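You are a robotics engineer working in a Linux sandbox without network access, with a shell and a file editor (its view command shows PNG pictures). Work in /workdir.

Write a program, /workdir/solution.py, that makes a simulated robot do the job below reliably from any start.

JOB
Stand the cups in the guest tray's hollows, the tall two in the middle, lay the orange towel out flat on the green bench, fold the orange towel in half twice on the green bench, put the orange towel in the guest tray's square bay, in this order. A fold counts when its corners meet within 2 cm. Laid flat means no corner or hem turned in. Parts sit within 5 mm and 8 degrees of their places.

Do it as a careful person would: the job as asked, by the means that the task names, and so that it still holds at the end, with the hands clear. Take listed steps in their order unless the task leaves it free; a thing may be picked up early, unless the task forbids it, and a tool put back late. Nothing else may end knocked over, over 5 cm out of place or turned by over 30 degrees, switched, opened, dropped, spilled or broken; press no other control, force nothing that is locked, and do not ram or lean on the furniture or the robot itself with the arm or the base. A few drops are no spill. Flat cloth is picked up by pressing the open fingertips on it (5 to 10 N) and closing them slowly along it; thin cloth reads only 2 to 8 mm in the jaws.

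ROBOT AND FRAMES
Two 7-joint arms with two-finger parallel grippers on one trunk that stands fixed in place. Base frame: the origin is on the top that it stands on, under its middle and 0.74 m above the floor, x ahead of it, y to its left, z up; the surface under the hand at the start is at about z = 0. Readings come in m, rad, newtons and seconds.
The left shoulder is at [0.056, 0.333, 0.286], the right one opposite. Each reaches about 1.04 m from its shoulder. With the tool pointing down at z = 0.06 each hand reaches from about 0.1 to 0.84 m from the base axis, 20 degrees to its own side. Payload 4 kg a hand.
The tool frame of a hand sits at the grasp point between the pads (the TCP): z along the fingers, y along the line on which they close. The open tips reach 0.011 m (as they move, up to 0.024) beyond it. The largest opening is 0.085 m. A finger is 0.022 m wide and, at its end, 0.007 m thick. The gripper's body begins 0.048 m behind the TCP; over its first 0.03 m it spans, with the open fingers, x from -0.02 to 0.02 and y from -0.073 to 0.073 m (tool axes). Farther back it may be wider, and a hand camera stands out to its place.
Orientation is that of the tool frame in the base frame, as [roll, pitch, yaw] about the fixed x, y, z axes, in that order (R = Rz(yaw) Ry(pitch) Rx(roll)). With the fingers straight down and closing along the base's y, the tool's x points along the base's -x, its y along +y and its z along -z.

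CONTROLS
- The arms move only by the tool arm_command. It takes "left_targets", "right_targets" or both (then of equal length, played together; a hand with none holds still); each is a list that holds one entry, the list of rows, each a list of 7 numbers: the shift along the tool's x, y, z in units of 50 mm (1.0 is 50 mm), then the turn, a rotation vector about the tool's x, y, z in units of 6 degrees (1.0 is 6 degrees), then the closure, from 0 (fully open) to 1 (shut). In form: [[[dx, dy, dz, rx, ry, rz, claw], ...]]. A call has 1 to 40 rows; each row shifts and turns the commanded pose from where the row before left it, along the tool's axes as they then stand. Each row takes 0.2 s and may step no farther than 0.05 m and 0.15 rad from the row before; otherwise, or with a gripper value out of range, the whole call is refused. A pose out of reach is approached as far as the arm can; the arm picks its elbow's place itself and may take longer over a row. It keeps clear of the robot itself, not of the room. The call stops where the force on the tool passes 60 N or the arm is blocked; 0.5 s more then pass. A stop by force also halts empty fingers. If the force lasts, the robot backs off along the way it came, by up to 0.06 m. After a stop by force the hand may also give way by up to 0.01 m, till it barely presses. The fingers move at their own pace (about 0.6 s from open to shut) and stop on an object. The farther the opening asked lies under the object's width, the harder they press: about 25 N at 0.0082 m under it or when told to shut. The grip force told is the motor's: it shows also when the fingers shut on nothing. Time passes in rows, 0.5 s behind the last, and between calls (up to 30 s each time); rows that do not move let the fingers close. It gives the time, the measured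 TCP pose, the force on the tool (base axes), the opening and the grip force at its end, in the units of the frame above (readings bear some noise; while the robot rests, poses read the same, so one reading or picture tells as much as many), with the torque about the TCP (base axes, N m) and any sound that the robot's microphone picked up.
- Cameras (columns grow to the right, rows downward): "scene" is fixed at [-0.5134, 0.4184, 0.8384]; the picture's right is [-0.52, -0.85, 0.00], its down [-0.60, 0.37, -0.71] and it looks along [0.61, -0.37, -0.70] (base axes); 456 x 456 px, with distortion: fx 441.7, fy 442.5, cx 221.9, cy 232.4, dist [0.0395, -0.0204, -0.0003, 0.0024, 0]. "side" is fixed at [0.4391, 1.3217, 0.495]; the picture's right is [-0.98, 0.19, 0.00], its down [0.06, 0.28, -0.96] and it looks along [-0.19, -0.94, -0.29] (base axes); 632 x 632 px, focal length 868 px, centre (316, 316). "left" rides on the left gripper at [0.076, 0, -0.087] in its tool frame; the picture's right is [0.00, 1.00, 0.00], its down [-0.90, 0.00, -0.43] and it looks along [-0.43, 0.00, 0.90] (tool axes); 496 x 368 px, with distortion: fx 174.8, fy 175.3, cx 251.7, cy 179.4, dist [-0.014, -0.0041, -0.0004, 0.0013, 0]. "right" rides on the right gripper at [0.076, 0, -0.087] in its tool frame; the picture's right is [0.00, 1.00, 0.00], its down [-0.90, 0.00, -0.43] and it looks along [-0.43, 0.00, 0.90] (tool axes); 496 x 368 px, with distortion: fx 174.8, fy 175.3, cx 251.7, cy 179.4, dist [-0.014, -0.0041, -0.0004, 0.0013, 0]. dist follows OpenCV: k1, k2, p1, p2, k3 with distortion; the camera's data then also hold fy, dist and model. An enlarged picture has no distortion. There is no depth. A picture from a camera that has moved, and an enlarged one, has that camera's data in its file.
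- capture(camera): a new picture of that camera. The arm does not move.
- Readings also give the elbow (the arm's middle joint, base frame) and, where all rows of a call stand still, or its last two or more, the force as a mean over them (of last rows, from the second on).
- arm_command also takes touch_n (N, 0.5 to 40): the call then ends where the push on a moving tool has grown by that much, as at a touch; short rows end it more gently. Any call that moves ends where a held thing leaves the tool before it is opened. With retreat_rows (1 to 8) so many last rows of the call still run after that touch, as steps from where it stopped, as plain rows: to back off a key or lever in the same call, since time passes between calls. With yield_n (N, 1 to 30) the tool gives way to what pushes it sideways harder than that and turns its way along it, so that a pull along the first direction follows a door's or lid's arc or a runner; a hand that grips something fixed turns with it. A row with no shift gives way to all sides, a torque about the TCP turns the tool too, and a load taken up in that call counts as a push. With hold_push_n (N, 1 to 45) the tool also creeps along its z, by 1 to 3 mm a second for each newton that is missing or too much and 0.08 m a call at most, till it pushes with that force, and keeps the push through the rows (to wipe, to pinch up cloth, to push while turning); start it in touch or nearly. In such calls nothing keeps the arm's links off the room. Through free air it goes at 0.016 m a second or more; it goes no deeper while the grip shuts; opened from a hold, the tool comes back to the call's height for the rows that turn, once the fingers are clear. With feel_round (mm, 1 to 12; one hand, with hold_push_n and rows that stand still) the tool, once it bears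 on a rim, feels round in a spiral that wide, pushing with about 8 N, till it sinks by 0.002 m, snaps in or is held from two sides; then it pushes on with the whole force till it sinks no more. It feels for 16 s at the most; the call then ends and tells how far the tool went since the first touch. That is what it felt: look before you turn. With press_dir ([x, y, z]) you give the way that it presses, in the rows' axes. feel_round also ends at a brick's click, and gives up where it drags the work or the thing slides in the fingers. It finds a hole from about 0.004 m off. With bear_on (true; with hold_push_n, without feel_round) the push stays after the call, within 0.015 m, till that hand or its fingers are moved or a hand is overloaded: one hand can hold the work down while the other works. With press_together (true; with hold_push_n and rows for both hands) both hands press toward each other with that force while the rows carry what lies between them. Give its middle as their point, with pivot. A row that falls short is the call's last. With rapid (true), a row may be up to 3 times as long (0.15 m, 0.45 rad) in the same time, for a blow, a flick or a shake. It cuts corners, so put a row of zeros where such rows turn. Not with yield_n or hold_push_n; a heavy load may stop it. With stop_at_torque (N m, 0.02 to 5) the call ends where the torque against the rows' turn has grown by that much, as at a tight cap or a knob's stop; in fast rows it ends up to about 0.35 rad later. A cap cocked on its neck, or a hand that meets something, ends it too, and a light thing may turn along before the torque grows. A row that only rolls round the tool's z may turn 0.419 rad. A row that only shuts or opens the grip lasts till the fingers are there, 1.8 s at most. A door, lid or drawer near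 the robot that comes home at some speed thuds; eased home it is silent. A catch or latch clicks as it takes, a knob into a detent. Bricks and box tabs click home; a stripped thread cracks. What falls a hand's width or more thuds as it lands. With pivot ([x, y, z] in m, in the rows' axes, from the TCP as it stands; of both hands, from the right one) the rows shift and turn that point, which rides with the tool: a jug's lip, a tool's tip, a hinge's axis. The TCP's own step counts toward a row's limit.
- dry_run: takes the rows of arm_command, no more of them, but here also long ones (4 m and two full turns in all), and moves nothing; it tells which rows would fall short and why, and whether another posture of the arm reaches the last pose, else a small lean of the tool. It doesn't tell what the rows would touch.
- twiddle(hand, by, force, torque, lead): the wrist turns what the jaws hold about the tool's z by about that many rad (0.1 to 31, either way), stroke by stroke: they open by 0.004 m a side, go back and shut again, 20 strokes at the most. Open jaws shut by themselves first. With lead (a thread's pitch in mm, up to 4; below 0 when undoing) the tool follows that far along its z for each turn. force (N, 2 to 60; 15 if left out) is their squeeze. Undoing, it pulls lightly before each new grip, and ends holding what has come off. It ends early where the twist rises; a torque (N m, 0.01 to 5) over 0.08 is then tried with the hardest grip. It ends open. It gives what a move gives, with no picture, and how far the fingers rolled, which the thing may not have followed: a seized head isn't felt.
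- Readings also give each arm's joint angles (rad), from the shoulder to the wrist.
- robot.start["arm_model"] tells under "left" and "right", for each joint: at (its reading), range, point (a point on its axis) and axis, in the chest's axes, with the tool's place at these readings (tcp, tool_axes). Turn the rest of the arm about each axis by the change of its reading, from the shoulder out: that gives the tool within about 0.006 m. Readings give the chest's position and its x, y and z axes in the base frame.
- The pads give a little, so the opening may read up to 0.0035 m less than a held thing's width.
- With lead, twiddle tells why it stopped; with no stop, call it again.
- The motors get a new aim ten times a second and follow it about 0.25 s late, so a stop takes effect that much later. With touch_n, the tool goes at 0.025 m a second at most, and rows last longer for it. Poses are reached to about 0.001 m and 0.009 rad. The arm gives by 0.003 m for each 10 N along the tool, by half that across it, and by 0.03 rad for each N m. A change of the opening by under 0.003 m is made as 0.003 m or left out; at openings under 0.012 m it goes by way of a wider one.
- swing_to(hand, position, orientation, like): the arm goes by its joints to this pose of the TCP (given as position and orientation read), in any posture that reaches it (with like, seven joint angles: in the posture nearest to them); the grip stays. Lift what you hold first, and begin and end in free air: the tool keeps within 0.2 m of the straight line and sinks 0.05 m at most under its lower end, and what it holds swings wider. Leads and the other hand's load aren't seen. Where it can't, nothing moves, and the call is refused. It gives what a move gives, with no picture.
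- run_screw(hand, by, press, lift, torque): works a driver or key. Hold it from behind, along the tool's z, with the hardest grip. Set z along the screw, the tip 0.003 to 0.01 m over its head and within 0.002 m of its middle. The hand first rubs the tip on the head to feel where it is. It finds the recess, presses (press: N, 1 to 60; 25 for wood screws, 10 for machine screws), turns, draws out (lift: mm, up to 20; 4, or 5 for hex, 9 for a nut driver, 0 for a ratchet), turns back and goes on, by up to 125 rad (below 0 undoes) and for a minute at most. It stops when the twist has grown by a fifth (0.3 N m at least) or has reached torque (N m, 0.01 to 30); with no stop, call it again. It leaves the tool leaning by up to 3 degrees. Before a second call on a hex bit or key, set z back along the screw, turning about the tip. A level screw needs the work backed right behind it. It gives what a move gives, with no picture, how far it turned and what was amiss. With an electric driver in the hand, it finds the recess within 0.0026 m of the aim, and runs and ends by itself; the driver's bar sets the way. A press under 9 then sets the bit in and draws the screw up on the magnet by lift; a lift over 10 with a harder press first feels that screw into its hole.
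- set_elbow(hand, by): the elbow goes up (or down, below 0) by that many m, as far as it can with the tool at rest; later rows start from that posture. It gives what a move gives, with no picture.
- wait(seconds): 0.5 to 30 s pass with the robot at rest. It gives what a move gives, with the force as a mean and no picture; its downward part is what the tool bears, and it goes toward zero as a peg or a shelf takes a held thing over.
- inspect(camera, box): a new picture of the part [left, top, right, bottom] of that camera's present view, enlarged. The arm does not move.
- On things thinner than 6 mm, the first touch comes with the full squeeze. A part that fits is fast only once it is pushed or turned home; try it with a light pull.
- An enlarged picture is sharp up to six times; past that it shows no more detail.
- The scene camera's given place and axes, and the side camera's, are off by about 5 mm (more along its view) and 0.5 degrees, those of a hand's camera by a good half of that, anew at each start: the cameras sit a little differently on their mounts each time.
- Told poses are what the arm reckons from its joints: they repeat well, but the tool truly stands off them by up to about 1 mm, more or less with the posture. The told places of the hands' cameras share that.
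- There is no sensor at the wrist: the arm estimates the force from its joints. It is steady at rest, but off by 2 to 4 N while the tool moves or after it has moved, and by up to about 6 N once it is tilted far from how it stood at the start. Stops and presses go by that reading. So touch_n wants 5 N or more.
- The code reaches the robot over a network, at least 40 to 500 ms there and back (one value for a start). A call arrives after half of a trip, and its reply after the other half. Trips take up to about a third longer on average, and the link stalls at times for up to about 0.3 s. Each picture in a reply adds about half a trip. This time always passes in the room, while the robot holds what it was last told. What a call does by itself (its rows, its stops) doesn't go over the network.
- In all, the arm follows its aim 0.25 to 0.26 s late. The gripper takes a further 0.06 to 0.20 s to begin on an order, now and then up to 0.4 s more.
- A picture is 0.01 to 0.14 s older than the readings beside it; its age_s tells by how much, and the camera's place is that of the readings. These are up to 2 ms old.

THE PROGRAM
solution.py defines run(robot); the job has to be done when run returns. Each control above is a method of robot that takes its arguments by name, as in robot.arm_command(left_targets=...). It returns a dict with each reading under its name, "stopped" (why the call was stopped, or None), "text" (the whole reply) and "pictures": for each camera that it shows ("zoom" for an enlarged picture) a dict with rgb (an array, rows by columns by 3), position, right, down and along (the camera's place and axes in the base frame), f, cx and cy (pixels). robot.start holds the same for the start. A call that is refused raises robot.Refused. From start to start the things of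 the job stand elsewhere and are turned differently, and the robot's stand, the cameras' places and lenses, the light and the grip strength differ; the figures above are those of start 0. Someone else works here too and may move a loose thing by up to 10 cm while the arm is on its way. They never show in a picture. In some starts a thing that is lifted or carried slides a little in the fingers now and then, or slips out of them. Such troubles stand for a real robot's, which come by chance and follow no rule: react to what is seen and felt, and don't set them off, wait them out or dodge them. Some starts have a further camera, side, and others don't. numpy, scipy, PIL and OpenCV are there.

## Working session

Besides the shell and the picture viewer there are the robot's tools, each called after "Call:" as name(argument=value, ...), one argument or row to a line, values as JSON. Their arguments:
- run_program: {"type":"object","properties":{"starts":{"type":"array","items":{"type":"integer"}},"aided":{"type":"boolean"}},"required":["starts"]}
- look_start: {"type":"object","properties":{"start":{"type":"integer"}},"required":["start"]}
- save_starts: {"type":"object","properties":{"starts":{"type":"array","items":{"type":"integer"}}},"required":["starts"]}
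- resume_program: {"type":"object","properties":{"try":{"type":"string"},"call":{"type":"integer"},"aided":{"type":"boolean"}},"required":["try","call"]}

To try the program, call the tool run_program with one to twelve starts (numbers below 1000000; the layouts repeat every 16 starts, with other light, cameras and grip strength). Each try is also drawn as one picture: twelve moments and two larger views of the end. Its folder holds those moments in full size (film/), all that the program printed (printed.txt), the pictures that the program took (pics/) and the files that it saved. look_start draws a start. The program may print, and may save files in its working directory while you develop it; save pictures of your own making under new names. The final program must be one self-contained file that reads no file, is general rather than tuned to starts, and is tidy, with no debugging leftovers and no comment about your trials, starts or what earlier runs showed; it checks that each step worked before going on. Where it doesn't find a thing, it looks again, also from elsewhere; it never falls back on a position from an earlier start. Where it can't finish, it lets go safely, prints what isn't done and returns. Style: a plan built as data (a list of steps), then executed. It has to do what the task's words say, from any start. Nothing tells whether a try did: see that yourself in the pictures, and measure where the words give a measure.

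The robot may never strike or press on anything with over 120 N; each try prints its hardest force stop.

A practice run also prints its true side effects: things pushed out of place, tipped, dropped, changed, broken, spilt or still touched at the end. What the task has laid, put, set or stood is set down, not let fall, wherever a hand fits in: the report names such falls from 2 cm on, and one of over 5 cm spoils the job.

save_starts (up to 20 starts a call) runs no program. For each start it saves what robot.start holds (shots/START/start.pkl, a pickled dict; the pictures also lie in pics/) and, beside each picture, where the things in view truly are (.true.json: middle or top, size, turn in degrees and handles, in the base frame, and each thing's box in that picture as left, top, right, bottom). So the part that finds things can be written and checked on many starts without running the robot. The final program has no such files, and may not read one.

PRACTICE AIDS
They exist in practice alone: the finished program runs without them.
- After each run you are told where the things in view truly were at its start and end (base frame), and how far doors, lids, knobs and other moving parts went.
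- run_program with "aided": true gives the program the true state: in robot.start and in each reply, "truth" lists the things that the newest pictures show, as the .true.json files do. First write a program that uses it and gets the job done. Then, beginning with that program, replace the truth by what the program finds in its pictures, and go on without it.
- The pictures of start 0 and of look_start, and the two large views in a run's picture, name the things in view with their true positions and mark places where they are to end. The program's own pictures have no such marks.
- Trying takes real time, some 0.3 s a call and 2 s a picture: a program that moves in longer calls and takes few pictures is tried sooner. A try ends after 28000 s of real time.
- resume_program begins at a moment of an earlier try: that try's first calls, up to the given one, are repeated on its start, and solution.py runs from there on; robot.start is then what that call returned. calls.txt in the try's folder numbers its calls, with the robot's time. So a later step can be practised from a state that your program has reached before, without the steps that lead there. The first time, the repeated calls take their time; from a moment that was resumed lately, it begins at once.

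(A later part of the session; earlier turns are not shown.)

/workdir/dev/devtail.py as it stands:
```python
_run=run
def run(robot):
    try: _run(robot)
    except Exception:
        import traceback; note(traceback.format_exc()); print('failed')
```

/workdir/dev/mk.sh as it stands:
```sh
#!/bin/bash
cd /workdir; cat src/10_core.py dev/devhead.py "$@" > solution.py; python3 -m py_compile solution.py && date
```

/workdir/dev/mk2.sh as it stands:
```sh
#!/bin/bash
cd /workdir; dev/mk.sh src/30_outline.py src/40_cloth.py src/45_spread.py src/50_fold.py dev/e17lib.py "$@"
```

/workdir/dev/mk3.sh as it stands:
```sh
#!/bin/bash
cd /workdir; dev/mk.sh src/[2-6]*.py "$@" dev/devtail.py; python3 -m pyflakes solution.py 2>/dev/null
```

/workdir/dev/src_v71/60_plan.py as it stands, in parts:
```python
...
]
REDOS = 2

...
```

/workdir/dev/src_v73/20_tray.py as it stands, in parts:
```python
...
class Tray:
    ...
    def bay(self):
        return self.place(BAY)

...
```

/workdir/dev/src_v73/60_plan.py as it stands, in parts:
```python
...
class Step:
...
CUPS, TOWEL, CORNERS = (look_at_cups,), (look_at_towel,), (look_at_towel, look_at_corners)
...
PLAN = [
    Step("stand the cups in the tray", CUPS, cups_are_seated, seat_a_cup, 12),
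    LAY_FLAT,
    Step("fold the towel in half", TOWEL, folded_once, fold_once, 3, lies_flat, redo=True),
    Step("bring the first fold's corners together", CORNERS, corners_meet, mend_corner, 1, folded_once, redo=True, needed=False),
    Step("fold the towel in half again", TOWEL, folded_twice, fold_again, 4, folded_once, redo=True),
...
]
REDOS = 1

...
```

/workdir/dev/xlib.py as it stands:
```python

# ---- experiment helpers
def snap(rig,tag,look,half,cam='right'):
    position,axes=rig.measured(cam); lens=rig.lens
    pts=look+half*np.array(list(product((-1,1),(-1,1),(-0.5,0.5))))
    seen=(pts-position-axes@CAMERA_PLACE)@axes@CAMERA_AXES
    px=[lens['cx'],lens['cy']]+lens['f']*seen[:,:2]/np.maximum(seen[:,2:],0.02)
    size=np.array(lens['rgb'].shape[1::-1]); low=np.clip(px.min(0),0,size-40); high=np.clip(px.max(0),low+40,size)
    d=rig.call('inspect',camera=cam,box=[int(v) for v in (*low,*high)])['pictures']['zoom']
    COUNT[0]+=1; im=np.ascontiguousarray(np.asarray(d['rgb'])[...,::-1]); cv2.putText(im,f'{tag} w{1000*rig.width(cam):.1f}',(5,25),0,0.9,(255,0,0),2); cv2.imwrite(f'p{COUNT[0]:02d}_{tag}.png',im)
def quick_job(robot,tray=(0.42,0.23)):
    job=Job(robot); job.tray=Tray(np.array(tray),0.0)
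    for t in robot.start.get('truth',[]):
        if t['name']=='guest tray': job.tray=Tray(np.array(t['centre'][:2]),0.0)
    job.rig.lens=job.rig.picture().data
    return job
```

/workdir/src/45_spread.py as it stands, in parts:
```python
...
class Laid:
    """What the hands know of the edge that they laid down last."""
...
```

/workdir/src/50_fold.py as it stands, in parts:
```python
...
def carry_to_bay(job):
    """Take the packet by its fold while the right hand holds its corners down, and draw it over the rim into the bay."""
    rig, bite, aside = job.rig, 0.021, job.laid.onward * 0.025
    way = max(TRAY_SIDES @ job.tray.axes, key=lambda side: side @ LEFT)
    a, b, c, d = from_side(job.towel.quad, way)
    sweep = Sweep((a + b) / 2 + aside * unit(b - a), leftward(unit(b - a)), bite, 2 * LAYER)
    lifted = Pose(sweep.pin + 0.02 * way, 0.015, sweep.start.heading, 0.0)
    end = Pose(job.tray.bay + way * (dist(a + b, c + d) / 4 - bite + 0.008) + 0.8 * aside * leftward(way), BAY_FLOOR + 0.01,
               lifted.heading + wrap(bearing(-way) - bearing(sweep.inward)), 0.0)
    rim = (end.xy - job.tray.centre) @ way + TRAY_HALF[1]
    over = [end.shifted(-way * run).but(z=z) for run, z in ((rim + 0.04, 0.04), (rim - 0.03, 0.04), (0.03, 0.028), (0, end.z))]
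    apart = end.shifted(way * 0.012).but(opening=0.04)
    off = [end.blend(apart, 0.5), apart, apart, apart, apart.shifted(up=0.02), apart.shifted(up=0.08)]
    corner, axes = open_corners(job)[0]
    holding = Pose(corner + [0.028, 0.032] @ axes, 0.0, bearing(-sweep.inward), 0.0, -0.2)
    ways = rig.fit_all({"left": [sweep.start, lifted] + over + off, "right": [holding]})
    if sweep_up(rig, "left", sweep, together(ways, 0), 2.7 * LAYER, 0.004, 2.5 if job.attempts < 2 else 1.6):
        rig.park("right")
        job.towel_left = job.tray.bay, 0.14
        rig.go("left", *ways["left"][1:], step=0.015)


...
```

```bash
cd /workdir; cat dev/f2.py | head -30; python3 dev/f2.py 062,063,064,065,066,067,068,069,070,071,072,073,074 2>&1 | awk '{print $1,$2,$3,$4,$9,$NF}' | sort -k4,4 -k6,6n | awk '{printf "%s %s %s %s %s %s | ", $1,$2,$3,$4,$5,$6; if (NR%4==0) print ""}'
```

```text
import sys,re,ast,glob,numpy as np
def G(l):
    m=re.match(r'GAPS (\S+) along (\[.*?\]) across (\[.*?\]) (\S+) (\S+) z (\[.*?\])',l)
    return np.array([-np.array(ast.literal_eval(m[3])),ast.literal_eval(m[2]),ast.literal_eval(m[6])]).T,m[5]
R=[]
for d in [d for r in sys.argv[1].split(',') for d in sorted(glob.glob(f'/workdir/runs/{r}_*'))]:
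    L=open(d+'/log.txt').read().split('\n'); st=False; passes=0
    for i,l in enumerate(L):
        if l.startswith('TOWEL hang'): passes+=1
        if l.startswith('GAPS 1'): last,top=G(l); st=True; size=L[i+1][5:]
        if st and l.startswith('HELD') and L[i+1].startswith('GAPS pinched'):
            st=False; s=np.argsort(last[:,1]); lo,hi=[p[np.argsort(last[p,2],kind='stable')] for p in (s[:2],s[2:])]
            on=1 if last[0,0]>420 else -1; M=np.array([on,1,1])
            C,t2=G(L[i+1]); T=[x for x in L[i-5:i] if x.startswith('  t')][-2:]
            F=re.findall(r'F(\[.*?\])',T[0])[1]
            n=next((G(x)[0] for x in L[i+2:] if x.startswith('GAPS 2')),None)
            if n is None: continue
            gap=lambda C:np.linalg.norm(C[:,None]-C,axis=-1).max()
            w=ast.literal_eval(l[5:])[0]; f=lambda v:str((v*M).tolist()).replace(' ','')
            R.append((w,f"{d.split('/')[-1][:3]} {d.split('start')[1]:>3} w{w*1e4:.0f} on{on:+d} p{passes} top {top} near {f(last[hi[1]]-last[hi[0]])} z{last[hi[0],2]} pinch {f(C[hi[0]]-last[hi[0]])}{f(C[hi[1]]-last[hi[1]])} far{f(C[lo[0]]-last[lo[0]])} F{F} {'PL' if L[i+2].startswith('VAR pleat') else '  '} end {f(n[lo[1]]-n[lo[0]])}{f(n[hi[1]]-n[lo[0]])}{f(n[hi[0]]-n[lo[0]])} gap {gap(n):.0f}"))
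for w,r in sorted(R): print(r)
070 231 w32 on+1 [6,-3,1] 8 | 070 237 w32 on+1 [-2,-9,11] 10 | 074 303 w83 on+1 [3,-3,2] 10 | 069 214 w32 on+1 [4,-5,5] 11 | 
069 218 w35 on+1 [0,-2,2] 11 | 070 227 w29 on+1 [-3,-7,6] 11 | 071 249 w27 on+1 [-3,-6,7] 11 | 072 259 w63 on+1 [2,1,4] 11 | 
072 262 w29 on+1 [3,-3,4] 11 | 072 265 w29 on+1 [2,-6,3] 11 | 063 79 w32 on+1 [4,-6,3] 12 | 070 232 w32 on+1 [1,-5,1] 12 | 
070 238 w28 on+1 [-1,-4,11] 12 | 071 245 w29 on+1 [-3,-4,13] 12 | 071 246 w36 on+1 [1,-5,2] 12 | 071 251 w29 on+1 [4,-4,2] 12 | 
071 253 w27 on+1 [-1,-3,8] 12 | 072 266 w27 on+1 [1,-3,3] 12 | 073 272 w32 on+1 [1,-6,8] 12 | 073 278 w28 on+1 [-5,-5,11] 12 | 
074 297 w31 on+1 [8,-3,1] 12 | 069 209 w29 on+1 [1,-6,9] 13 | 069 216 w28 on+1 [-7,-6,2] 13 | 069 217 w29 on+1 [-6,4,0] 13 | 
070 234 w27 on+1 [3,-7,3] 13 | 069 213 w80 on+1 [1,-6,6] 14 | 070 230 w29 on+1 [2,-3,6] 14 | 071 240 w29 on+1 [-7,-7,3] 14 | 
072 261 w29 on+1 [-4,-2,11] 14 | 073 276 w29 on+1 [-1,-7,10] 14 | 074 292 w30 on+1 [5,-4,9] 14 | 074 293 w32 on+1 [1,-9,12] 14 | 
074 294 w28 on+1 [-4,-5,4] 14 | 063 77 w29 on+1 [-2,-7,11] 15 | 063 81 w28 on+1 [-2,-3,12] 15 | 064 82 w32 on+1 [3,-6,11] 15 | 
068 93 w80 on+1 [2,-9,11] 15 | 071 254 w28 on+1 [-1,-8,9] 15 | 074 299 w31 on+1 [-2,-5,3] 15 | 063 83 w30 on+1 [3,-8,6] 16 | 
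064 83 w34 on+1 [5,-2,8] 16 | 069 219 w29 on+1 [2,-5,3] 16 | 071 255 w27 on+1 [-1,-8,14] 16 | 072 257 w29 on+1 [5,-7,4] 16 | 
072 258 w27 on+1 [-4,-7,11] 16 | 072 268 w33 on+1 [4,-3,2] 16 | 063 84 w33 on+1 [4,-2,9] 17 | 063 87 w32 on+1 [0,-6,3] 17 | 
064 90 w28 on+1 [4,-7,3] 17 | 071 244 w27 on+1 [-3,-1,10] 17 | 072 264 w30 on+1 [-3,-3,5] 17 | 074 302 w32 on+1 [-4,-7,16] 17 | 
068 30 w44 on+1 [-3,-2,10] 18 | 069 212 w28 on+1 [5,-2,6] 18 | 070 233 w28 on+1 [1,-5,2] 18 | 072 256 w27 on+1 [-3,-7,13] 18 | 
063 80 w28 on+1 [-4,-3,2] 19 | 068 98 w36 on+1 [2,-8,7] 19 | 064 89 w36 on+1 [-1,-4,8] 20 | 068 94 w36 on+1 [2,-4,14] 20 | 
068 97 w40 on+1 [1,-8,9] 20 | 073 282 w32 on+1 [2,0,2] 20 | 063 78 w27 on+1 [5,-3,4] 21 | 070 235 w31 on+1 [5,-4,1] 21 | 
068 29 w37 on+1 [4,-3,8] 22 | 068 95 w64 on+1 [9,-4,1] 22 | 069 211 w28 on+1 [-1,-7,4] 22 | 064 85 w97 on+1 [2,-12,13] 23 | 
064 87 w109 on+1 [2,-3,2] 24 | 064 81 w28 on+1 [9,-5,1] 25 | 074 298 w33 on+1 [8,-6,1] 26 | 064 84 w33 on+1 [-2,-5,16] 27 | 
064 88 w36 on+1 [-3,2,0] 27 | 068 31 w41 on+1 [-3,-7,2] 27 | 070 224 w46 on+1 [-4,2,0] 27 | 073 279 w29 on+1 [-5,8,0] 28 | 
073 279 w36 on+1 [7,-4,5] 28 | 064 86 w29 on+1 [2,-5,2] 29 | 068 99 w60 on+1 [-3,-1,2] 29 | 070 228 w44 on+1 [-2,-2,8] 29 | 
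070 229 w48 on+1 [2,-5,12] 29 | 064 91 w36 on+1 [8,-1,1] 34 | 068 32 w36 on+1 [5,-6,1] 35 | 063 76 w37 on+1 [2,2,17] 40 | 
063 86 w29 on+1 [-3,-2,7] 41 | 074 291 w25 on+1 [5,-16,4] 48 | 064 80 w36 on+1 [2,-1,1] 55 | 072 267 w108 on+1 [6,-3,5] 182 | 
069 208 w79 on+1 [-2,-2,2] 197 | 074 288 w27 on-1 [3,-10,3] 14 | 074 296 w63 on-1 [9,2,1] 18 | 071 252 w72 on-1 [0,3,1] 23 | 
072 263 w43 on-1 [1,-5,1] 23 | 068 92 w28 on-1 [6,-12,4] 24 | 072 259 w41 on-1 [6,-16,11] 25 | 074 295 w31 on-1 [9,3,1] 36 | 
072 267 w31 on-1 [0,-1,2] 38 | 
```

```bash
cd /workdir; ls runs/074_start295 runs/074_start295/pics | head -80; grep -n "" runs/074_start295/log.txt | sed -n '/DONE fold the towel in half$/,/GAPS 2/p' | cut -c1-260 | head -30
```

```text
runs/074_start295:
calls.txt
film
film.png
log.txt
pics
printed.txt
solution.py
v01_s.pkl
v01_s.png
v02_plan.pkl
v02_plan.png
v03_s.pkl
v03_s.png
v04_plan.pkl
v04_plan.png
v05_s.pkl
v05_s.png
v06_plan.pkl
v06_plan.png
v07_s.pkl
v07_s.png
v08_plan.pkl
v08_plan.png
v09_s.pkl
v09_s.png
v10_plan.pkl
v10_plan.png
v11_s.pkl
v11_s.png
v12_fold1.pkl
v12_fold1.png
v13_fold2.pkl
v13_fold2.png
v14_fold2.pkl
v14_fold2.png
v15_fold2.pkl
v15_fold2.png

runs/074_start295/pics:
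000_left.json
000_left.png
000_right.json
000_right.png
000_scene.json
000_scene.png
000_side.json
000_side.png
004_left.json
004_left.png
006_zoom.json
006_zoom.png
009_zoom.json
009_zoom.png
012_zoom.json
012_zoom.png
014_zoom.json
014_zoom.png
017_zoom.json
017_zoom.png
020_zoom.json
020_zoom.png
022_zoom.json
022_zoom.png
025_zoom.json
025_zoom.png
027_zoom.json
027_zoom.png
045_zoom.json
045_zoom.png
060_zoom.json
060_zoom.png
075_zoom.json
075_zoom.png
086_zoom.json
086_zoom.png
100_zoom.json
100_zoom.png
112_zoom.json
112_zoom.png
119:DONE fold the towel in half
120:  t 263.6 arm | l [0.3796,0.48,0.2322] F[0.2,1.4,-0.1] w0.0851 g0.1 ez0.70 q[-0.3,0.2,0.2,1.9,-0.0,1.0,2.9] | r [0.3802,-0.4801,0.2304] F[1.9,1.1,0.0] w0.0851 g0.1 ez0.70 q[-0.5,0.2,-0.0,1.9,-0.0,1.0,0.5]  
121:  t 268.7 arm | l [0.3794,0.4802,0.2321] F[0.2,1.5,0.0] w0.0851 g0.2 ez0.70 q[-0.3,0.2,0.2,1.9,-0.0,1.0,2.9] | r [0.4235,0.0482,0.13] F[2.2,1.5,1.0] w0.0512 g0.0 ez0.61 q[0.7,0.7,-0.1,1.5,0.1,1.0,-0.9]  
122:  t 270.7 arm | l [0.3795,0.48,0.2321] F[0.2,1.5,0.0] w0.0851 g0.0 ez0.70 q[-0.3,0.2,0.2,1.9,-0.0,1.0,2.9] | r [0.4231,0.0486,0.0218] F[-0.7,0.2,6.7] w0.0515 g1.6 ez0.56 q[0.8,0.9,-0.1,1.5,0.1,0.8,-0.9]  
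123:  t 275.3 arm | l [0.3795,0.4801,0.2321] F[0.2,1.5,0.1] w0.0851 g0.1 ez0.70 q[-0.3,0.2,0.2,1.9,-0.0,1.0,2.9] | r [0.424,0.0226,0.0288] F[0.2,-0.2,3.3] w0.0031 g31.1 ez0.57 q[0.7,0.8,-0.1,1.6,0.1,0.8,-0.9]  
124:HELD [0.0031]
125:GAPS pinched along [33, -213, -213, 27] across [-398, -373, -380, -395] 0.45 0.042 z [38, 2, 1, 24]
126:  t 280.7 arm | l [0.3795,0.48,0.2321] F[0.2,1.5,0.1] w0.0851 g0.1 ez0.70 q[-0.3,0.2,0.2,1.9,-0.0,1.0,2.9] | r [0.4294,-0.2056,0.0313] F[-2.4,1.4,1.4] w0.0028 g31.8 ez0.50 q[-0.8,1.0,-0.8,2.1,-0.0,0.4,0.2]  
127:GAPS end along [-207, -218, -217, -199] across [-402, -379, -385, -400] 0.24 0.052 z [44, 3, 1, 30]
128:  t 283.9 arm | l [0.3795,0.4801,0.2321] F[0.2,1.5,0.1] w0.0851 g0.1 ez0.70 q[-0.3,0.2,0.2,1.9,-0.0,1.0,2.9] | r [0.4289,-0.2496,0.0988] F[-1.2,0.9,1.4] w0.0199 g0.1 ez0.55 q[-0.9,0.9,-0.9,2.0,-0.0,0.6,0.2]  
129:GAPS free along [-229, -218, -217, -219] across [-392, -377, -384, -386] 0.27 0.034 z [29, 4, 1, 16]
130:  t 289.6 arm | l [0.3795,0.4799,0.2322] F[0.1,1.9,-0.4] w0.0851 g0.1 ez0.70 q[-0.3,0.2,0.2,1.9,-0.0,1.0,2.9] | r [0.4179,-0.2341,0.104] F[2.7,0.4,0.2] w0.0 g26.0 ez0.66 q[-0.0,0.5,-0.4,2.0,0.3,0.7,-0.5]  
131:  t 293.0 arm | l [0.3795,0.4798,0.2323] F[0.1,1.9,-0.4] w0.0851 g0.0 ez0.70 q[-0.3,0.2,0.2,1.9,-0.0,1.0,2.9] | r [0.3807,-0.4797,0.2313] F[1.4,0.3,0.4] w0.0848 g0.1 ez0.70 q[-0.7,0.2,-0.3,1.9,0.1,1.0,0.4]  
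132:  t 298.4 arm | l [0.4549,-0.1399,0.3408] F[-1.1,1.4,-0.3] w0.0851 g0.0 ez0.57 q[0.8,0.8,-0.2,0.5,0.1,1.8,2.4] | r [0.3808,-0.4793,0.2311] F[1.3,0.5,0.4] w0.0848 g0.0 ez0.70 q[-0.7,0.2,-0.3,1.9,0.1,1.0,0.4]  
133:TOWEL fold2 [[0.413, -0.281, 0.007], [0.387, -0.256, 0.004], [0.394, -0.253, 0.001], [0.394, -0.267, 0.014]] 0.28 0.021
134:GAPS 2 along [-281, -256, -253, -267] across [-413, -387, -394, -394] 0.28 0.021 z [7, 4, 1, 14]
```

```bash
cd /workdir; cat > dev/f2c.py <<'E'
import sys,re,ast,glob,numpy as np,collections
def G(l):
    m=re.match(r'GAPS (\S+) along (\[.*?\]) across (\[.*?\]) (\S+) (\S+) z (\[.*?\])',l)
    return np.array([-np.array(ast.literal_eval(m[3])),ast.literal_eval(m[2]),ast.literal_eval(m[6])]).T,m[5]
R=collections.defaultdict(list)
for d in [d for r in sys.argv[1].split(',') for d in sorted(glob.glob(f'/workdir/runs/{r}_*'))]:
    try: L=open(d+'/log.txt').read().split('\n')
    except: continue
    st=False; flat=None
    for i,l in enumerate(L):
        if l.startswith('TOWEL pinched'): flat_=np.array(ast.literal_eval(re.search(r'\[\[.*\]\]',l)[0]))
        if l.startswith('GAPS 1'):
            last,top=G(l)
            if not st: flat=flat_
            st=True
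        if st and l.startswith('HELD') and L[i+1].startswith('GAPS pinched'):
            st=False; s=np.argsort(last[:,1]); on=1 if last[0,0]>420 else -1
            hi=s[2:]; bottom=hi[np.argmin(on*flat[hi,0])]
            n=next((G(x)[0] for x in L[i+2:] if x.startswith('GAPS 2')),None)
            if n is None: continue
            gap=np.linalg.norm(n[:,None]-n,axis=-1).max(); w=ast.literal_eval(l[5:])[0]
            R[on,int(bottom)].append(f"{gap:.0f}{'*' if w>0.004 else ''}({d.split('/')[-1][1:3]})")
for k in sorted(R): print(k,len(R[k]),' '.join(R[k]))
E
python3 dev/f2c.py 063,064,065,066,067,068,069,070,071,072,073,074
```

```text
(-1, 0) 2 23*(72) 14(74)
(-1, 1) 2 23*(71) 18*(74)
(-1, 2) 2 24(68) 25*(72)
(-1, 3) 2 38(72) 36(74)
(1, 0) 88 40(63) 15(63) 21(63) 12(63) 19(63) 15(63) 16(63) 17(63) 41(63) 17(63) 55(64) 25(64) 15(64) 16(64) 27(64) 29(64) 24*(64) 27(64) 20(64) 17(64) 34(64) 22(68) 18*(68) 27*(68) 35(68) 15*(68) 20(68) 22*(68) 20(68) 19(68) 29*(68) 197*(69) 13(69) 22(69) 18(69) 14*(69) 11(69) 13(69) 13(69) 11(69) 16(69) 27*(70) 11(70) 29*(70) 29*(70) 14(70) 8(70) 12(70) 18(70) 13(70) 21(70) 10(70) 12(70) 14(71) 17(71) 12(71) 12(71) 11(71) 12(71) 12(71) 15(71) 16(71) 18(72) 16(72) 16(72) 11*(72) 14(72) 11(72) 17(72) 11(72) 12(72) 182*(72) 16(72) 12(73) 14(73) 12(73) 28(73) 28(73) 20(73) 48(74) 14(74) 14(74) 14(74) 12(74) 26(74) 15(74) 17(74) 10*(74)
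(1, 2) 1 23*(64)
```

```bash
cd /workdir; cat > dev/f2d.py <<'E'
import sys,re,ast,glob,numpy as np,collections
def G(l):
    m=re.match(r'GAPS (\S+) along (\[.*?\]) across (\[.*?\]) (\S+) (\S+) z (\[.*?\])',l)
    return np.array([-np.array(ast.literal_eval(m[3])),ast.literal_eval(m[2]),ast.literal_eval(m[6])]).T,m[5]
R=[]
gap=lambda n:np.linalg.norm(n[:,None]-n,axis=-1).max()
for d in [d for r in sys.argv[1].split(',') for d in sorted(glob.glob(f'/workdir/runs/{r}_*'))]:
    L=open(d+'/log.txt').read().split('\n')
    for i,l in enumerate(L):
        if l.startswith('GAPS 1'): last,top=G(l)
        if l.startswith('HELD'): w=ast.literal_eval(l[5:])[0]
        if l.startswith('GAPS free'):
            fr,t=G(l); s=np.argsort(last[:,1]); on=1 if last[0,0]>420 else -1;  M=np.array([on,1,1])
            lo,hi=[p[np.argsort(last[p,2],kind='stable')] for p in (s[:2],s[2:])]
            n,t2=next((G(x) for x in L[i+1:] if x.startswith('GAPS 2')),(None,None))
            if n is None: continue
            f=lambda v:str((v*M).tolist()).replace(' ','')
            R.append((gap(n),f"{d.split('/')[-1][:3]} {d.split('start')[1]:>3} w{w*1e4:.0f} on{on:+d} free {f(fr[hi[1]]-fr[lo[0]])}{f(fr[hi[0]]-fr[lo[0]])} top {t} gap {gap(fr):.0f} -> drag {n[lo[0],1]-fr[lo[0],1]} {f(n[hi[1]]-n[lo[0]])}{f(n[hi[0]]-n[lo[0]])} top {t2} gap {gap(n):.0f}"))
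for w,r in sorted(R): print(r)
E
python3 dev/f2d.py 070,071,072,073,074
```

```text
070 231 w32 on+1 free [-1,-6,4][-6,3,16] top 0.022 gap 18 -> drag -13 [0,-7,3][-3,-3,6] top 0.017 gap 8
074 303 w83 on+1 free [-1,-1,7][-2,7,12] top 0.02 gap 14 -> drag 0 [-1,-2,6][-2,4,9] top 0.016 gap 10
070 237 w32 on+1 free [-1,-5,2][-1,-1,16] top 0.02 gap 16 -> drag -1 [-1,-5,2][-1,-3,10] top 0.017 gap 10
072 265 w29 on+1 free [2,-4,5][0,3,16] top 0.021 gap 16 -> drag -1 [2,-4,4][0,-4,10] top 0.018 gap 11
072 259 w63 on+1 free [1,0,7][-4,9,16] top 0.021 gap 19 -> drag 0 [1,0,6][-1,6,9] top 0.018 gap 11
071 249 w27 on+1 free [-1,-4,7][-4,5,22] top 0.024 gap 23 -> drag 0 [-1,-5,6][-1,1,11] top 0.02 gap 11
070 227 w29 on+1 free [0,-1,5][0,3,18] top 0.022 gap 18 -> drag -1 [1,-1,6][1,-2,11] top 0.019 gap 11
072 262 w29 on+1 free [0,-1,9][-2,7,16] top 0.021 gap 18 -> drag -15 [0,-1,7][-2,1,11] top 0.019 gap 11
070 238 w28 on+1 free [-1,-2,2][-4,3,15] top 0.021 gap 16 -> drag -1 [0,-7,1][-2,-7,9] top 0.019 gap 12
073 278 w28 on+1 free [-2,0,6][0,5,14] top 0.021 gap 16 -> drag -1 [2,-5,4][2,-7,9] top 0.023 gap 12
071 245 w29 on+1 free [0,-6,3][-2,1,16] top 0.021 gap 17 -> drag -1 [0,-7,2][-1,-6,10] top 0.02 gap 12
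071 246 w36 on+1 free [4,-4,8][3,5,18] top 0.021 gap 19 -> drag -3 [5,-6,6][3,-6,10] top 0.018 gap 12
071 251 w29 on+1 free [0,-6,9][-1,1,13] top 0.022 gap 14 -> drag -8 [0,-7,6][-2,-6,10] top 0.019 gap 12
071 253 w27 on+1 free [-5,-5,5][-7,1,16] top 0.021 gap 17 -> drag -1 [-5,-5,3][-5,0,11] top 0.018 gap 12
073 272 w32 on+1 free [2,-1,4][-2,3,19] top 0.022 gap 20 -> drag -1 [2,-1,3][1,1,12] top 0.019 gap 12
070 232 w32 on+1 free [-1,-9,10][-3,-1,14] top 0.02 gap 16 -> drag 0 [-1,-10,7][-2,-5,10] top 0.018 gap 12
074 297 w31 on+1 free [2,-8,5][-6,-1,16] top 0.022 gap 18 -> drag -16 [2,-12,2][-2,-9,7] top 0.018 gap 12
072 266 w27 on+1 free [-2,-7,5][-5,0,14] top 0.022 gap 16 -> drag -5 [-2,-8,4][-5,-9,7] top 0.021 gap 12
070 234 w27 on+1 free [0,-9,5][-3,0,15] top 0.021 gap 15 -> drag -4 [-1,-9,4][-4,-8,9] top 0.02 gap 13
073 276 w29 on+1 free [-3,-6,3][-4,0,16] top 0.021 gap 19 -> drag 0 [-3,-6,2][-2,-4,11] top 0.02 gap 14
074 294 w28 on+1 free [-5,-7,6][-3,-1,19] top 0.022 gap 19 -> drag 0 [-5,-7,5][-2,-4,13] top 0.018 gap 14
072 261 w29 on+1 free [-5,-2,3][-4,8,18] top 0.02 gap 20 -> drag 0 [-5,-3,2][-3,3,13] top 0.017 gap 14
074 292 w30 on+1 free [-1,-10,2][-7,-3,15] top 0.021 gap 21 -> drag -16 [-1,-11,1][-3,-8,8] top 0.02 gap 14
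070 230 w29 on+1 free [0,-5,5][-2,0,15] top 0.021 gap 16 -> drag -2 [2,-12,3][0,-12,6] top 0.02 gap 14
074 288 w27 on-1 free [1,-4,5][-1,3,12] top 0.021 gap 15 -> drag 0 [1,-4,4][0,0,7] top 0.02 gap 14
074 293 w32 on+1 free [2,-7,2][-2,-4,16] top 0.02 gap 17 -> drag -1 [1,-7,1][-2,-7,12] top 0.019 gap 14
071 240 w29 on+1 free [0,-4,2][2,5,19] top 0.023 gap 20 -> drag -15 [1,-5,2][5,-6,12] top 0.018 gap 14
071 254 w28 on+1 free [-2,-3,3][-3,4,17] top 0.02 gap 19 -> drag -1 [-2,-3,3][-3,0,14] top 0.018 gap 15
074 299 w31 on+1 free [-1,-6,3][-1,2,21] top 0.022 gap 21 -> drag 0 [-1,-6,2][0,-3,15] top 0.018 gap 15
072 258 w27 on+1 free [-8,-7,2][-8,-1,21] top 0.023 gap 22 -> drag -2 [-6,-6,2][-6,-6,13] top 0.02 gap 16
072 257 w29 on+1 free [2,-6,4][-3,0,17] top 0.021 gap 18 -> drag -18 [1,-8,3][-3,-8,13] top 0.019 gap 16
071 255 w27 on+1 free [-1,-3,3][-7,2,19] top 0.022 gap 21 -> drag -19 [-1,-4,1][-4,-6,12] top 0.02 gap 16
072 268 w33 on+1 free [0,-6,3][-4,0,12] top 0.02 gap 13 -> drag -1 [2,-11,0][-4,-15,4] top 0.023 gap 16
072 264 w30 on+1 free [-6,-8,0][-6,0,14] top 0.022 gap 17 -> drag 0 [-6,-8,1][-5,-3,11] top 0.022 gap 17
074 302 w32 on+1 free [0,-7,1][-2,-1,20] top 0.022 gap 21 -> drag -2 [0,-8,0][-1,-9,13] top 0.02 gap 17
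071 244 w27 on+1 free [-4,-8,3][-6,-1,16] top 0.021 gap 17 -> drag -1 [0,-14,1][-3,-14,9] top 0.022 gap 17
070 233 w28 on+1 free [-1,-10,4][0,-1,14] top 0.021 gap 14 -> drag -3 [2,-17,0][0,-17,6] top 0.022 gap 18
074 296 w63 on-1 free [2,-10,10][-1,4,12] top 0.026 gap 17 -> drag -1 [3,-12,8][1,0,8] top 0.022 gap 18
072 256 w27 on+1 free [-5,-4,10][-7,2,21] top 0.022 gap 22 -> drag -12 [-6,-6,7][-8,-7,15] top 0.02 gap 18
073 282 w32 on+1 free [-6,-8,10][-8,-2,13] top 0.022 gap 16 -> drag -4 [-5,-11,5][-8,-12,7] top 0.022 gap 20
070 235 w31 on+1 free [-5,-11,7][-7,-3,14] top 0.021 gap 18 -> drag -5 [-5,-16,5][-6,-14,7] top 0.019 gap 21
071 252 w72 on-1 free [-10,-4,26][-4,7,21] top 0.027 gap 28 -> drag -1 [-5,-16,14][-1,-5,11] top 0.02 gap 23
072 263 w43 on-1 free [16,3,17][16,25,21] top 0.022 gap 36 -> drag -5 [19,-3,7][19,2,13] top 0.02 gap 23
072 259 w41 on-1 free [17,3,0][17,13,19] top 0.025 gap 29 -> drag 0 [21,2,0][20,9,12] top 0.025 gap 25
074 298 w33 on+1 free [-1,-15,2][-7,-6,16] top 0.021 gap 20 -> drag -2 [1,-19,0][-8,-24,4] top 0.023 gap 26
070 224 w46 on+1 free [-15,-5,19][-12,-21,9] top 0.021 gap 29 -> drag -3 [-9,-16,8][-11,-22,1] top 0.019 gap 27
073 279 w36 on+1 free [8,1,12][2,1,19] top 0.028 gap 19 -> drag -1 [10,-25,3][5,-27,7] top 0.03 gap 28
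070 229 w48 on+1 free [-11,-4,21][-18,4,27] top 0.028 gap 33 -> drag -7 [-10,-23,5][-13,-18,14] top 0.018 gap 29
070 228 w44 on+1 free [-17,-4,3][-9,9,31] top 0.032 gap 34 -> drag -41 [-18,-3,1][-8,2,28] top 0.029 gap 29
074 295 w31 on-1 free [-8,-12,28][-2,-2,15] top 0.034 gap 31 -> drag -36 [-19,-28,6][0,-14,13] top 0.021 gap 36
072 267 w31 on-1 free [2,-22,4][1,-6,13] top 0.02 gap 29 -> drag -8 [3,-31,2][1,-20,3] top 0.022 gap 38
074 291 w25 on+1 free [-4,-10,0][-2,-4,2] top 0.029 gap 21 -> drag -3 [0,-10,0][-10,-47,0] top 0.037 gap 48
072 267 w108 on+1 free [-7,-1,5][42,175,0] top 0.035 gap 183 -> drag 0 [-7,0,5][42,175,0] top 0.034 gap 182
```

```bash
cd /workdir; python3 - <<'E'
p='src/50_fold.py'; s=open(p).read()
s=s.replace('''    """Take the packet by its fold while the right hand holds its corners down, and draw it over the rim into the bay."""
    rig, bite, aside = job.rig, 0.021, job.laid.onward * 0.025
''','''    """Take the packet by its fold while the right hand holds its corners down, and draw it over the rim into the bay.
    Where the jaws got only the outer layers, they bite deeper the next time."""
    rig, bite, aside = job.rig, (0.021, 0.029, 0.035)[job.attempts % 3], job.laid.onward * 0.025
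''')
open(p,'w').write(s)
p='src/60_plan.py'; s=open(p).read()
s=s.replace('REDOS = 1','REDOS = 2')
open(p,'w').write(s)
E
cat > dev/res_carry.py <<'E'

def _state(job):
    job.folds, job.laid, job.towel_left = 2, Laid(job.work, -1.0, False), (np.array([0.42,-0.15]), 0.14)
REDOS=0
PLAN[:]=[Step("tray",(look_at_bay,_state),lambda job:True,None,0),replace(PLAN[6],looks=TOWEL,tries=3)]
E
dev/mk3.sh dev/xlib.py dev/res_carry.py; tail -32 runs/074_start303/calls.txt | cut -c1-150; grep -n "^  t" runs/074_start303/log.txt | tail -22 | cut -c1-60
```

```text
52 130.4 s arm_command
53 133.8 s arm_command
54 137.0 s arm_command
55 139.9 s arm_command
56 143.9 s arm_command
57 144.0 s inspect
58 148.4 s arm_command
59 152.7 s arm_command
60 154.3 s arm_command
61 158.5 s arm_command
62 163.4 s arm_command
63 166.2 s arm_command
64 171.5 s arm_command
65 174.5 s arm_command
66 179.4 s arm_command
67 179.5 s inspect
68 186.5 s arm_command
69 189.5 s arm_command
70 191.0 s arm_command
71 194.9 s arm_command
72 197.2 s arm_command
73 200.6 s arm_command
74 207.6 s arm_command
75 207.6 s inspect
76 214.7 s arm_command
77 217.8 s arm_command
78 219.3 s arm_command
79 222.7 s arm_command
80 225.1 s arm_command
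81 228.4 s arm_command
82 235.4 s arm_command
83 235.4 s inspect
77:  t 152.7 arm | l [0.3795,0.4802,0.232] F[0.5,-1.4,-0.1] 
78:  t 154.3 arm | l [0.3795,0.4802,0.232] F[0.6,-1.4,0.0] w
79:  t 158.5 arm | l [0.3795,0.4802,0.232] F[0.5,-1.5,-0.1] 
82:  t 163.4 arm | l [0.3795,0.4802,0.232] F[0.2,-1.5,-0.3] 
84:  t 166.2 arm | l [0.3795,0.4802,0.232] F[0.6,-1.6,0.0] w
86:  t 171.5 arm | l [0.3795,0.4802,0.232] F[0.8,-1.4,-0.3] 
87:  t 174.5 arm | l [0.3795,0.4801,0.232] F[0.9,-1.4,-0.3] 
88:  t 179.4 arm | l [0.4386,-0.1487,0.3396] F[0.6,-2.2,-1.5
93:  t 186.5 arm | l [0.4457,-0.0811,0.1322] F[0.2,-0.5,-0.4
94:  t 189.5 arm | l [0.4457,-0.0811,0.1322] F[0.4,-0.6,-0.4
95:  t 191.0 arm | l [0.4462,-0.0825,0.0249] F[-0.4,-2.1,4.9
96:  t 194.9 arm | l [0.446,-0.0984,0.0304] F[-0.6,-1.3,-0.6
99:  t 197.2 arm | l [0.4455,-0.083,0.1045] F[-0.4,-1.9,-0.9
101:  t 200.6 arm | l [0.4456,-0.0829,0.1045] F[-0.5,-1.8,-0
102:  t 207.6 arm | l [0.4368,-0.1481,0.34] F[0.7,-0.4,-0.8]
106:  t 214.7 arm | l [0.4462,-0.0868,0.1332] F[0.0,-2.0,-0.
107:  t 217.8 arm | l [0.4463,-0.0866,0.1331] F[0.1,-1.9,-0.
108:  t 219.3 arm | l [0.4465,-0.0871,0.0248] F[-0.5,0.4,4.1
109:  t 222.7 arm | l [0.4448,-0.1026,0.0308] F[0.6,-1.0,-1.
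112:  t 225.1 arm | l [0.4459,-0.0881,0.1054] F[1.0,-0.7,-1.
114:  t 228.4 arm | l [0.4459,-0.0883,0.1049] F[0.9,-1.0,-0.
115:  t 235.4 arm | l [0.437,-0.1497,0.3406] F[-0.8,-1.1,-1.
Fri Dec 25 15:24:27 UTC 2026
```

```bash
cd /workdir; cat > dev/res_carry.py <<'E'

def _state(job):
    job.folds, job.laid, job.towel_left = 2, Laid(job.work, -1.0, False), (np.array([0.42,-0.15]), 0.14)
def _carry(job):
    job.attempts += 1
    carry_to_bay(job)
REDOS=0
PLAN[:]=[Step("tray",(look_at_bay,_state),lambda job:True,None,0),replace(PLAN[6],looks=TOWEL,tries=2,act=_carry)]
E
dev/mk3.sh dev/xlib.py dev/res_carry.py
```

```text
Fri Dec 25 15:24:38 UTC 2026
```

Call:
resume_program(
  try="074_start303",
  call=75,
  aided=true,
)

```text
start 303: the program ran to its end; ended at 304 s after 36 calls; force stops 0; side effects: none; picture: runs/075_start303/film.png
truly, at the start (base frame, m): low tasting cup middle [0.245, 0.298, 0.014], turned 175.0 degrees; tall aroma cup middle [0.085, 0.063, 0.025], turned -29.0 degrees; tall aroma cup middle [0.151, 0.117, 0.025], turned -134.0 degrees; low tasting cup middle [0.176, 0.314, 0.014], turned 89.0 degrees; orange towel middle [0.383, -0.254, 0.018], its own corners [[0.402, -0.169, 0.003], [0.361, -0.23, 0.001], [0.295, -0.314, 0.004], [0.503, -0.266, 0.013]], 23% lying open; green bench top [0.345, -0.195, 0.0], turned -90.0 degrees; guest tray's square bay top [0.452, 0.23, 0.006], turned -90.0 degrees; guest tray middle [0.42, 0.23, 0.009], turned -90.0 degrees; red tape gun middle [0.254, 0.552, 0.029], turned 5.0 degrees
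truly, at the end (base frame, m): low tasting cup middle [0.245, 0.298, 0.014], turned 175.0 degrees; tall aroma cup middle [0.085, 0.063, 0.025], turned -29.0 degrees; tall aroma cup middle [0.151, 0.117, 0.025], turned -134.0 degrees; low tasting cup middle [0.176, 0.314, 0.014], turned 89.0 degrees; orange towel middle [0.459, 0.227, 0.01], its own corners [[0.53, 0.183, 0.015], [0.531, 0.169, 0.007], [0.532, 0.169, 0.009], [0.529, 0.166, 0.015]], 26% lying open; green bench top [0.345, -0.195, 0.0], turned -90.0 degrees; guest tray's square bay top [0.452, 0.23, 0.006], turned -90.0 degrees; folded teal t-shirt middle [0.33, -0.61, 0.031], turned -89.0 degrees; folded teal t-shirt middle [0.34, -0.606, 0.01], turned -91.0 degrees; guest tray middle [0.42, 0.23, 0.009], turned -90.0 degrees; teal t-shirt middle [0.629, -0.624, 0.032], its own corners (two of the hem, then the upper outer ends) [[0.611, -0.685, 0.007], [0.605, -0.625, 0.006], [0.609, -0.542, 0.006], [0.662, -0.693, 0.006]], the middle of its top edge [0.649, -0.57, 0.011], 22% lying open; bamboo basket middle [0.62, -0.63, 0.03], turned -90.0 degrees
truly, parts that move: brown carton right top flap turns from 90 (shut) to 0 (open) degrees: -0 at the start, -0 to -0 on the way, -0 at the end; brown carton back top flap turns from 90 (shut) to 0 (open) degrees: 0 at the start, 0 to 0 on the way, 0 at the end; brown carton right wall turns from 90 (shut) to 0 (open) degrees: 2 at the start, 2 to 2 on the way, 2 at the end; brown carton back wall turns from 90 (shut) to 0 (open) degrees: 178 at the start, 178 to 178 on the way, 178 at the end; brown carton right bottom flap turns from 90 (shut) to 0 (open) degrees: -0 at the start, -0 to -0 on the way, -0 at the end; brown carton back bottom flap turns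 from 90 (shut) to 0 (open) degrees: 0 at the start, 0 to 0 on the way, 0 at the end
done
```

```bash
cd /workdir; grep -v "^  t" runs/075*/log.txt | cut -c1-200
```

```text
FIT 0.0003 -0.0007 [148] True
FIT 0.0002 -0.0 [74] True
FIT 0.0003 0.0009 [148, 148, 131, 139, 148] True
TRAY [0.4197, 0.2303] 0.0699 [-0.9904, 3.3436, -2.7885, -9.9764, 2.881, 3.1616]
CUPS tray [('l', [0.245, 0.298, 0.014], 0), ('t', [0.085, 0.063, 0.025], 0), ('t', [0.151, 0.117, 0.025], 0), ('l', [0.176, 0.314, 0.014], 0), ('g', [0.42, 0.23, 0.009], 0)]
FIT 0.0003 0.0009 [145] True
DONE tray
TOWEL fold2 [[0.48, -0.213, 0.012], [0.481, -0.218, 0.001], [0.483, -0.217, 0.004], [0.48, -0.22, 0.007]] 0.26 0.017
GAPS 2 along [-213, -218, -217, -220] across [-480, -481, -483, -480] 0.26 0.017 z [12, 1, 4, 7]
SIZE [138, 141, 132, 135] [5, 2, 1, 2]
HELD [0.0029]
GAPS pinched along [-213, -219, -217, -220] across [-480, -481, -484, -481] 0.22 0.041 z [8, 1, 2, 5]
TOWEL released [[0.48, -0.213, 0.008], [0.481, -0.219, 0.001], [0.484, -0.217, 0.002], [0.481, -0.22, 0.005]] 0.25 0.027
TOWEL fold2 [[0.481, -0.213, 0.012], [0.481, -0.219, 0.001], [0.483, -0.218, 0.004], [0.48, -0.221, 0.008]] 0.25 0.026
GAPS 2 along [-213, -219, -218, -221] across [-481, -481, -483, -480] 0.25 0.026 z [12, 1, 4, 8]
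SIZE [136, 142, 126, 133] [5, 3, 2, 2]
HELD [0.0032]
GAPS pinched along [-212, -219, -217, -221] across [-480, -481, -484, -481] 0.21 0.035 z [11, 1, 2, 5]
TOWEL bay [[0.53, 0.183, 0.015], [0.531, 0.169, 0.007], [0.532, 0.169, 0.009], [0.529, 0.166, 0.015]] 0.26 0.027
GAPS bay along [183, 169, 169, 166] across [-530, -531, -532, -529] 0.26 0.027 z [15, 7, 9, 15]
SIZE [139, 139, 142, 137] [3, 4, 2, 6]
BAY [7, -3] [7, -3] 5
DONE put the towel in the tray's bay
```

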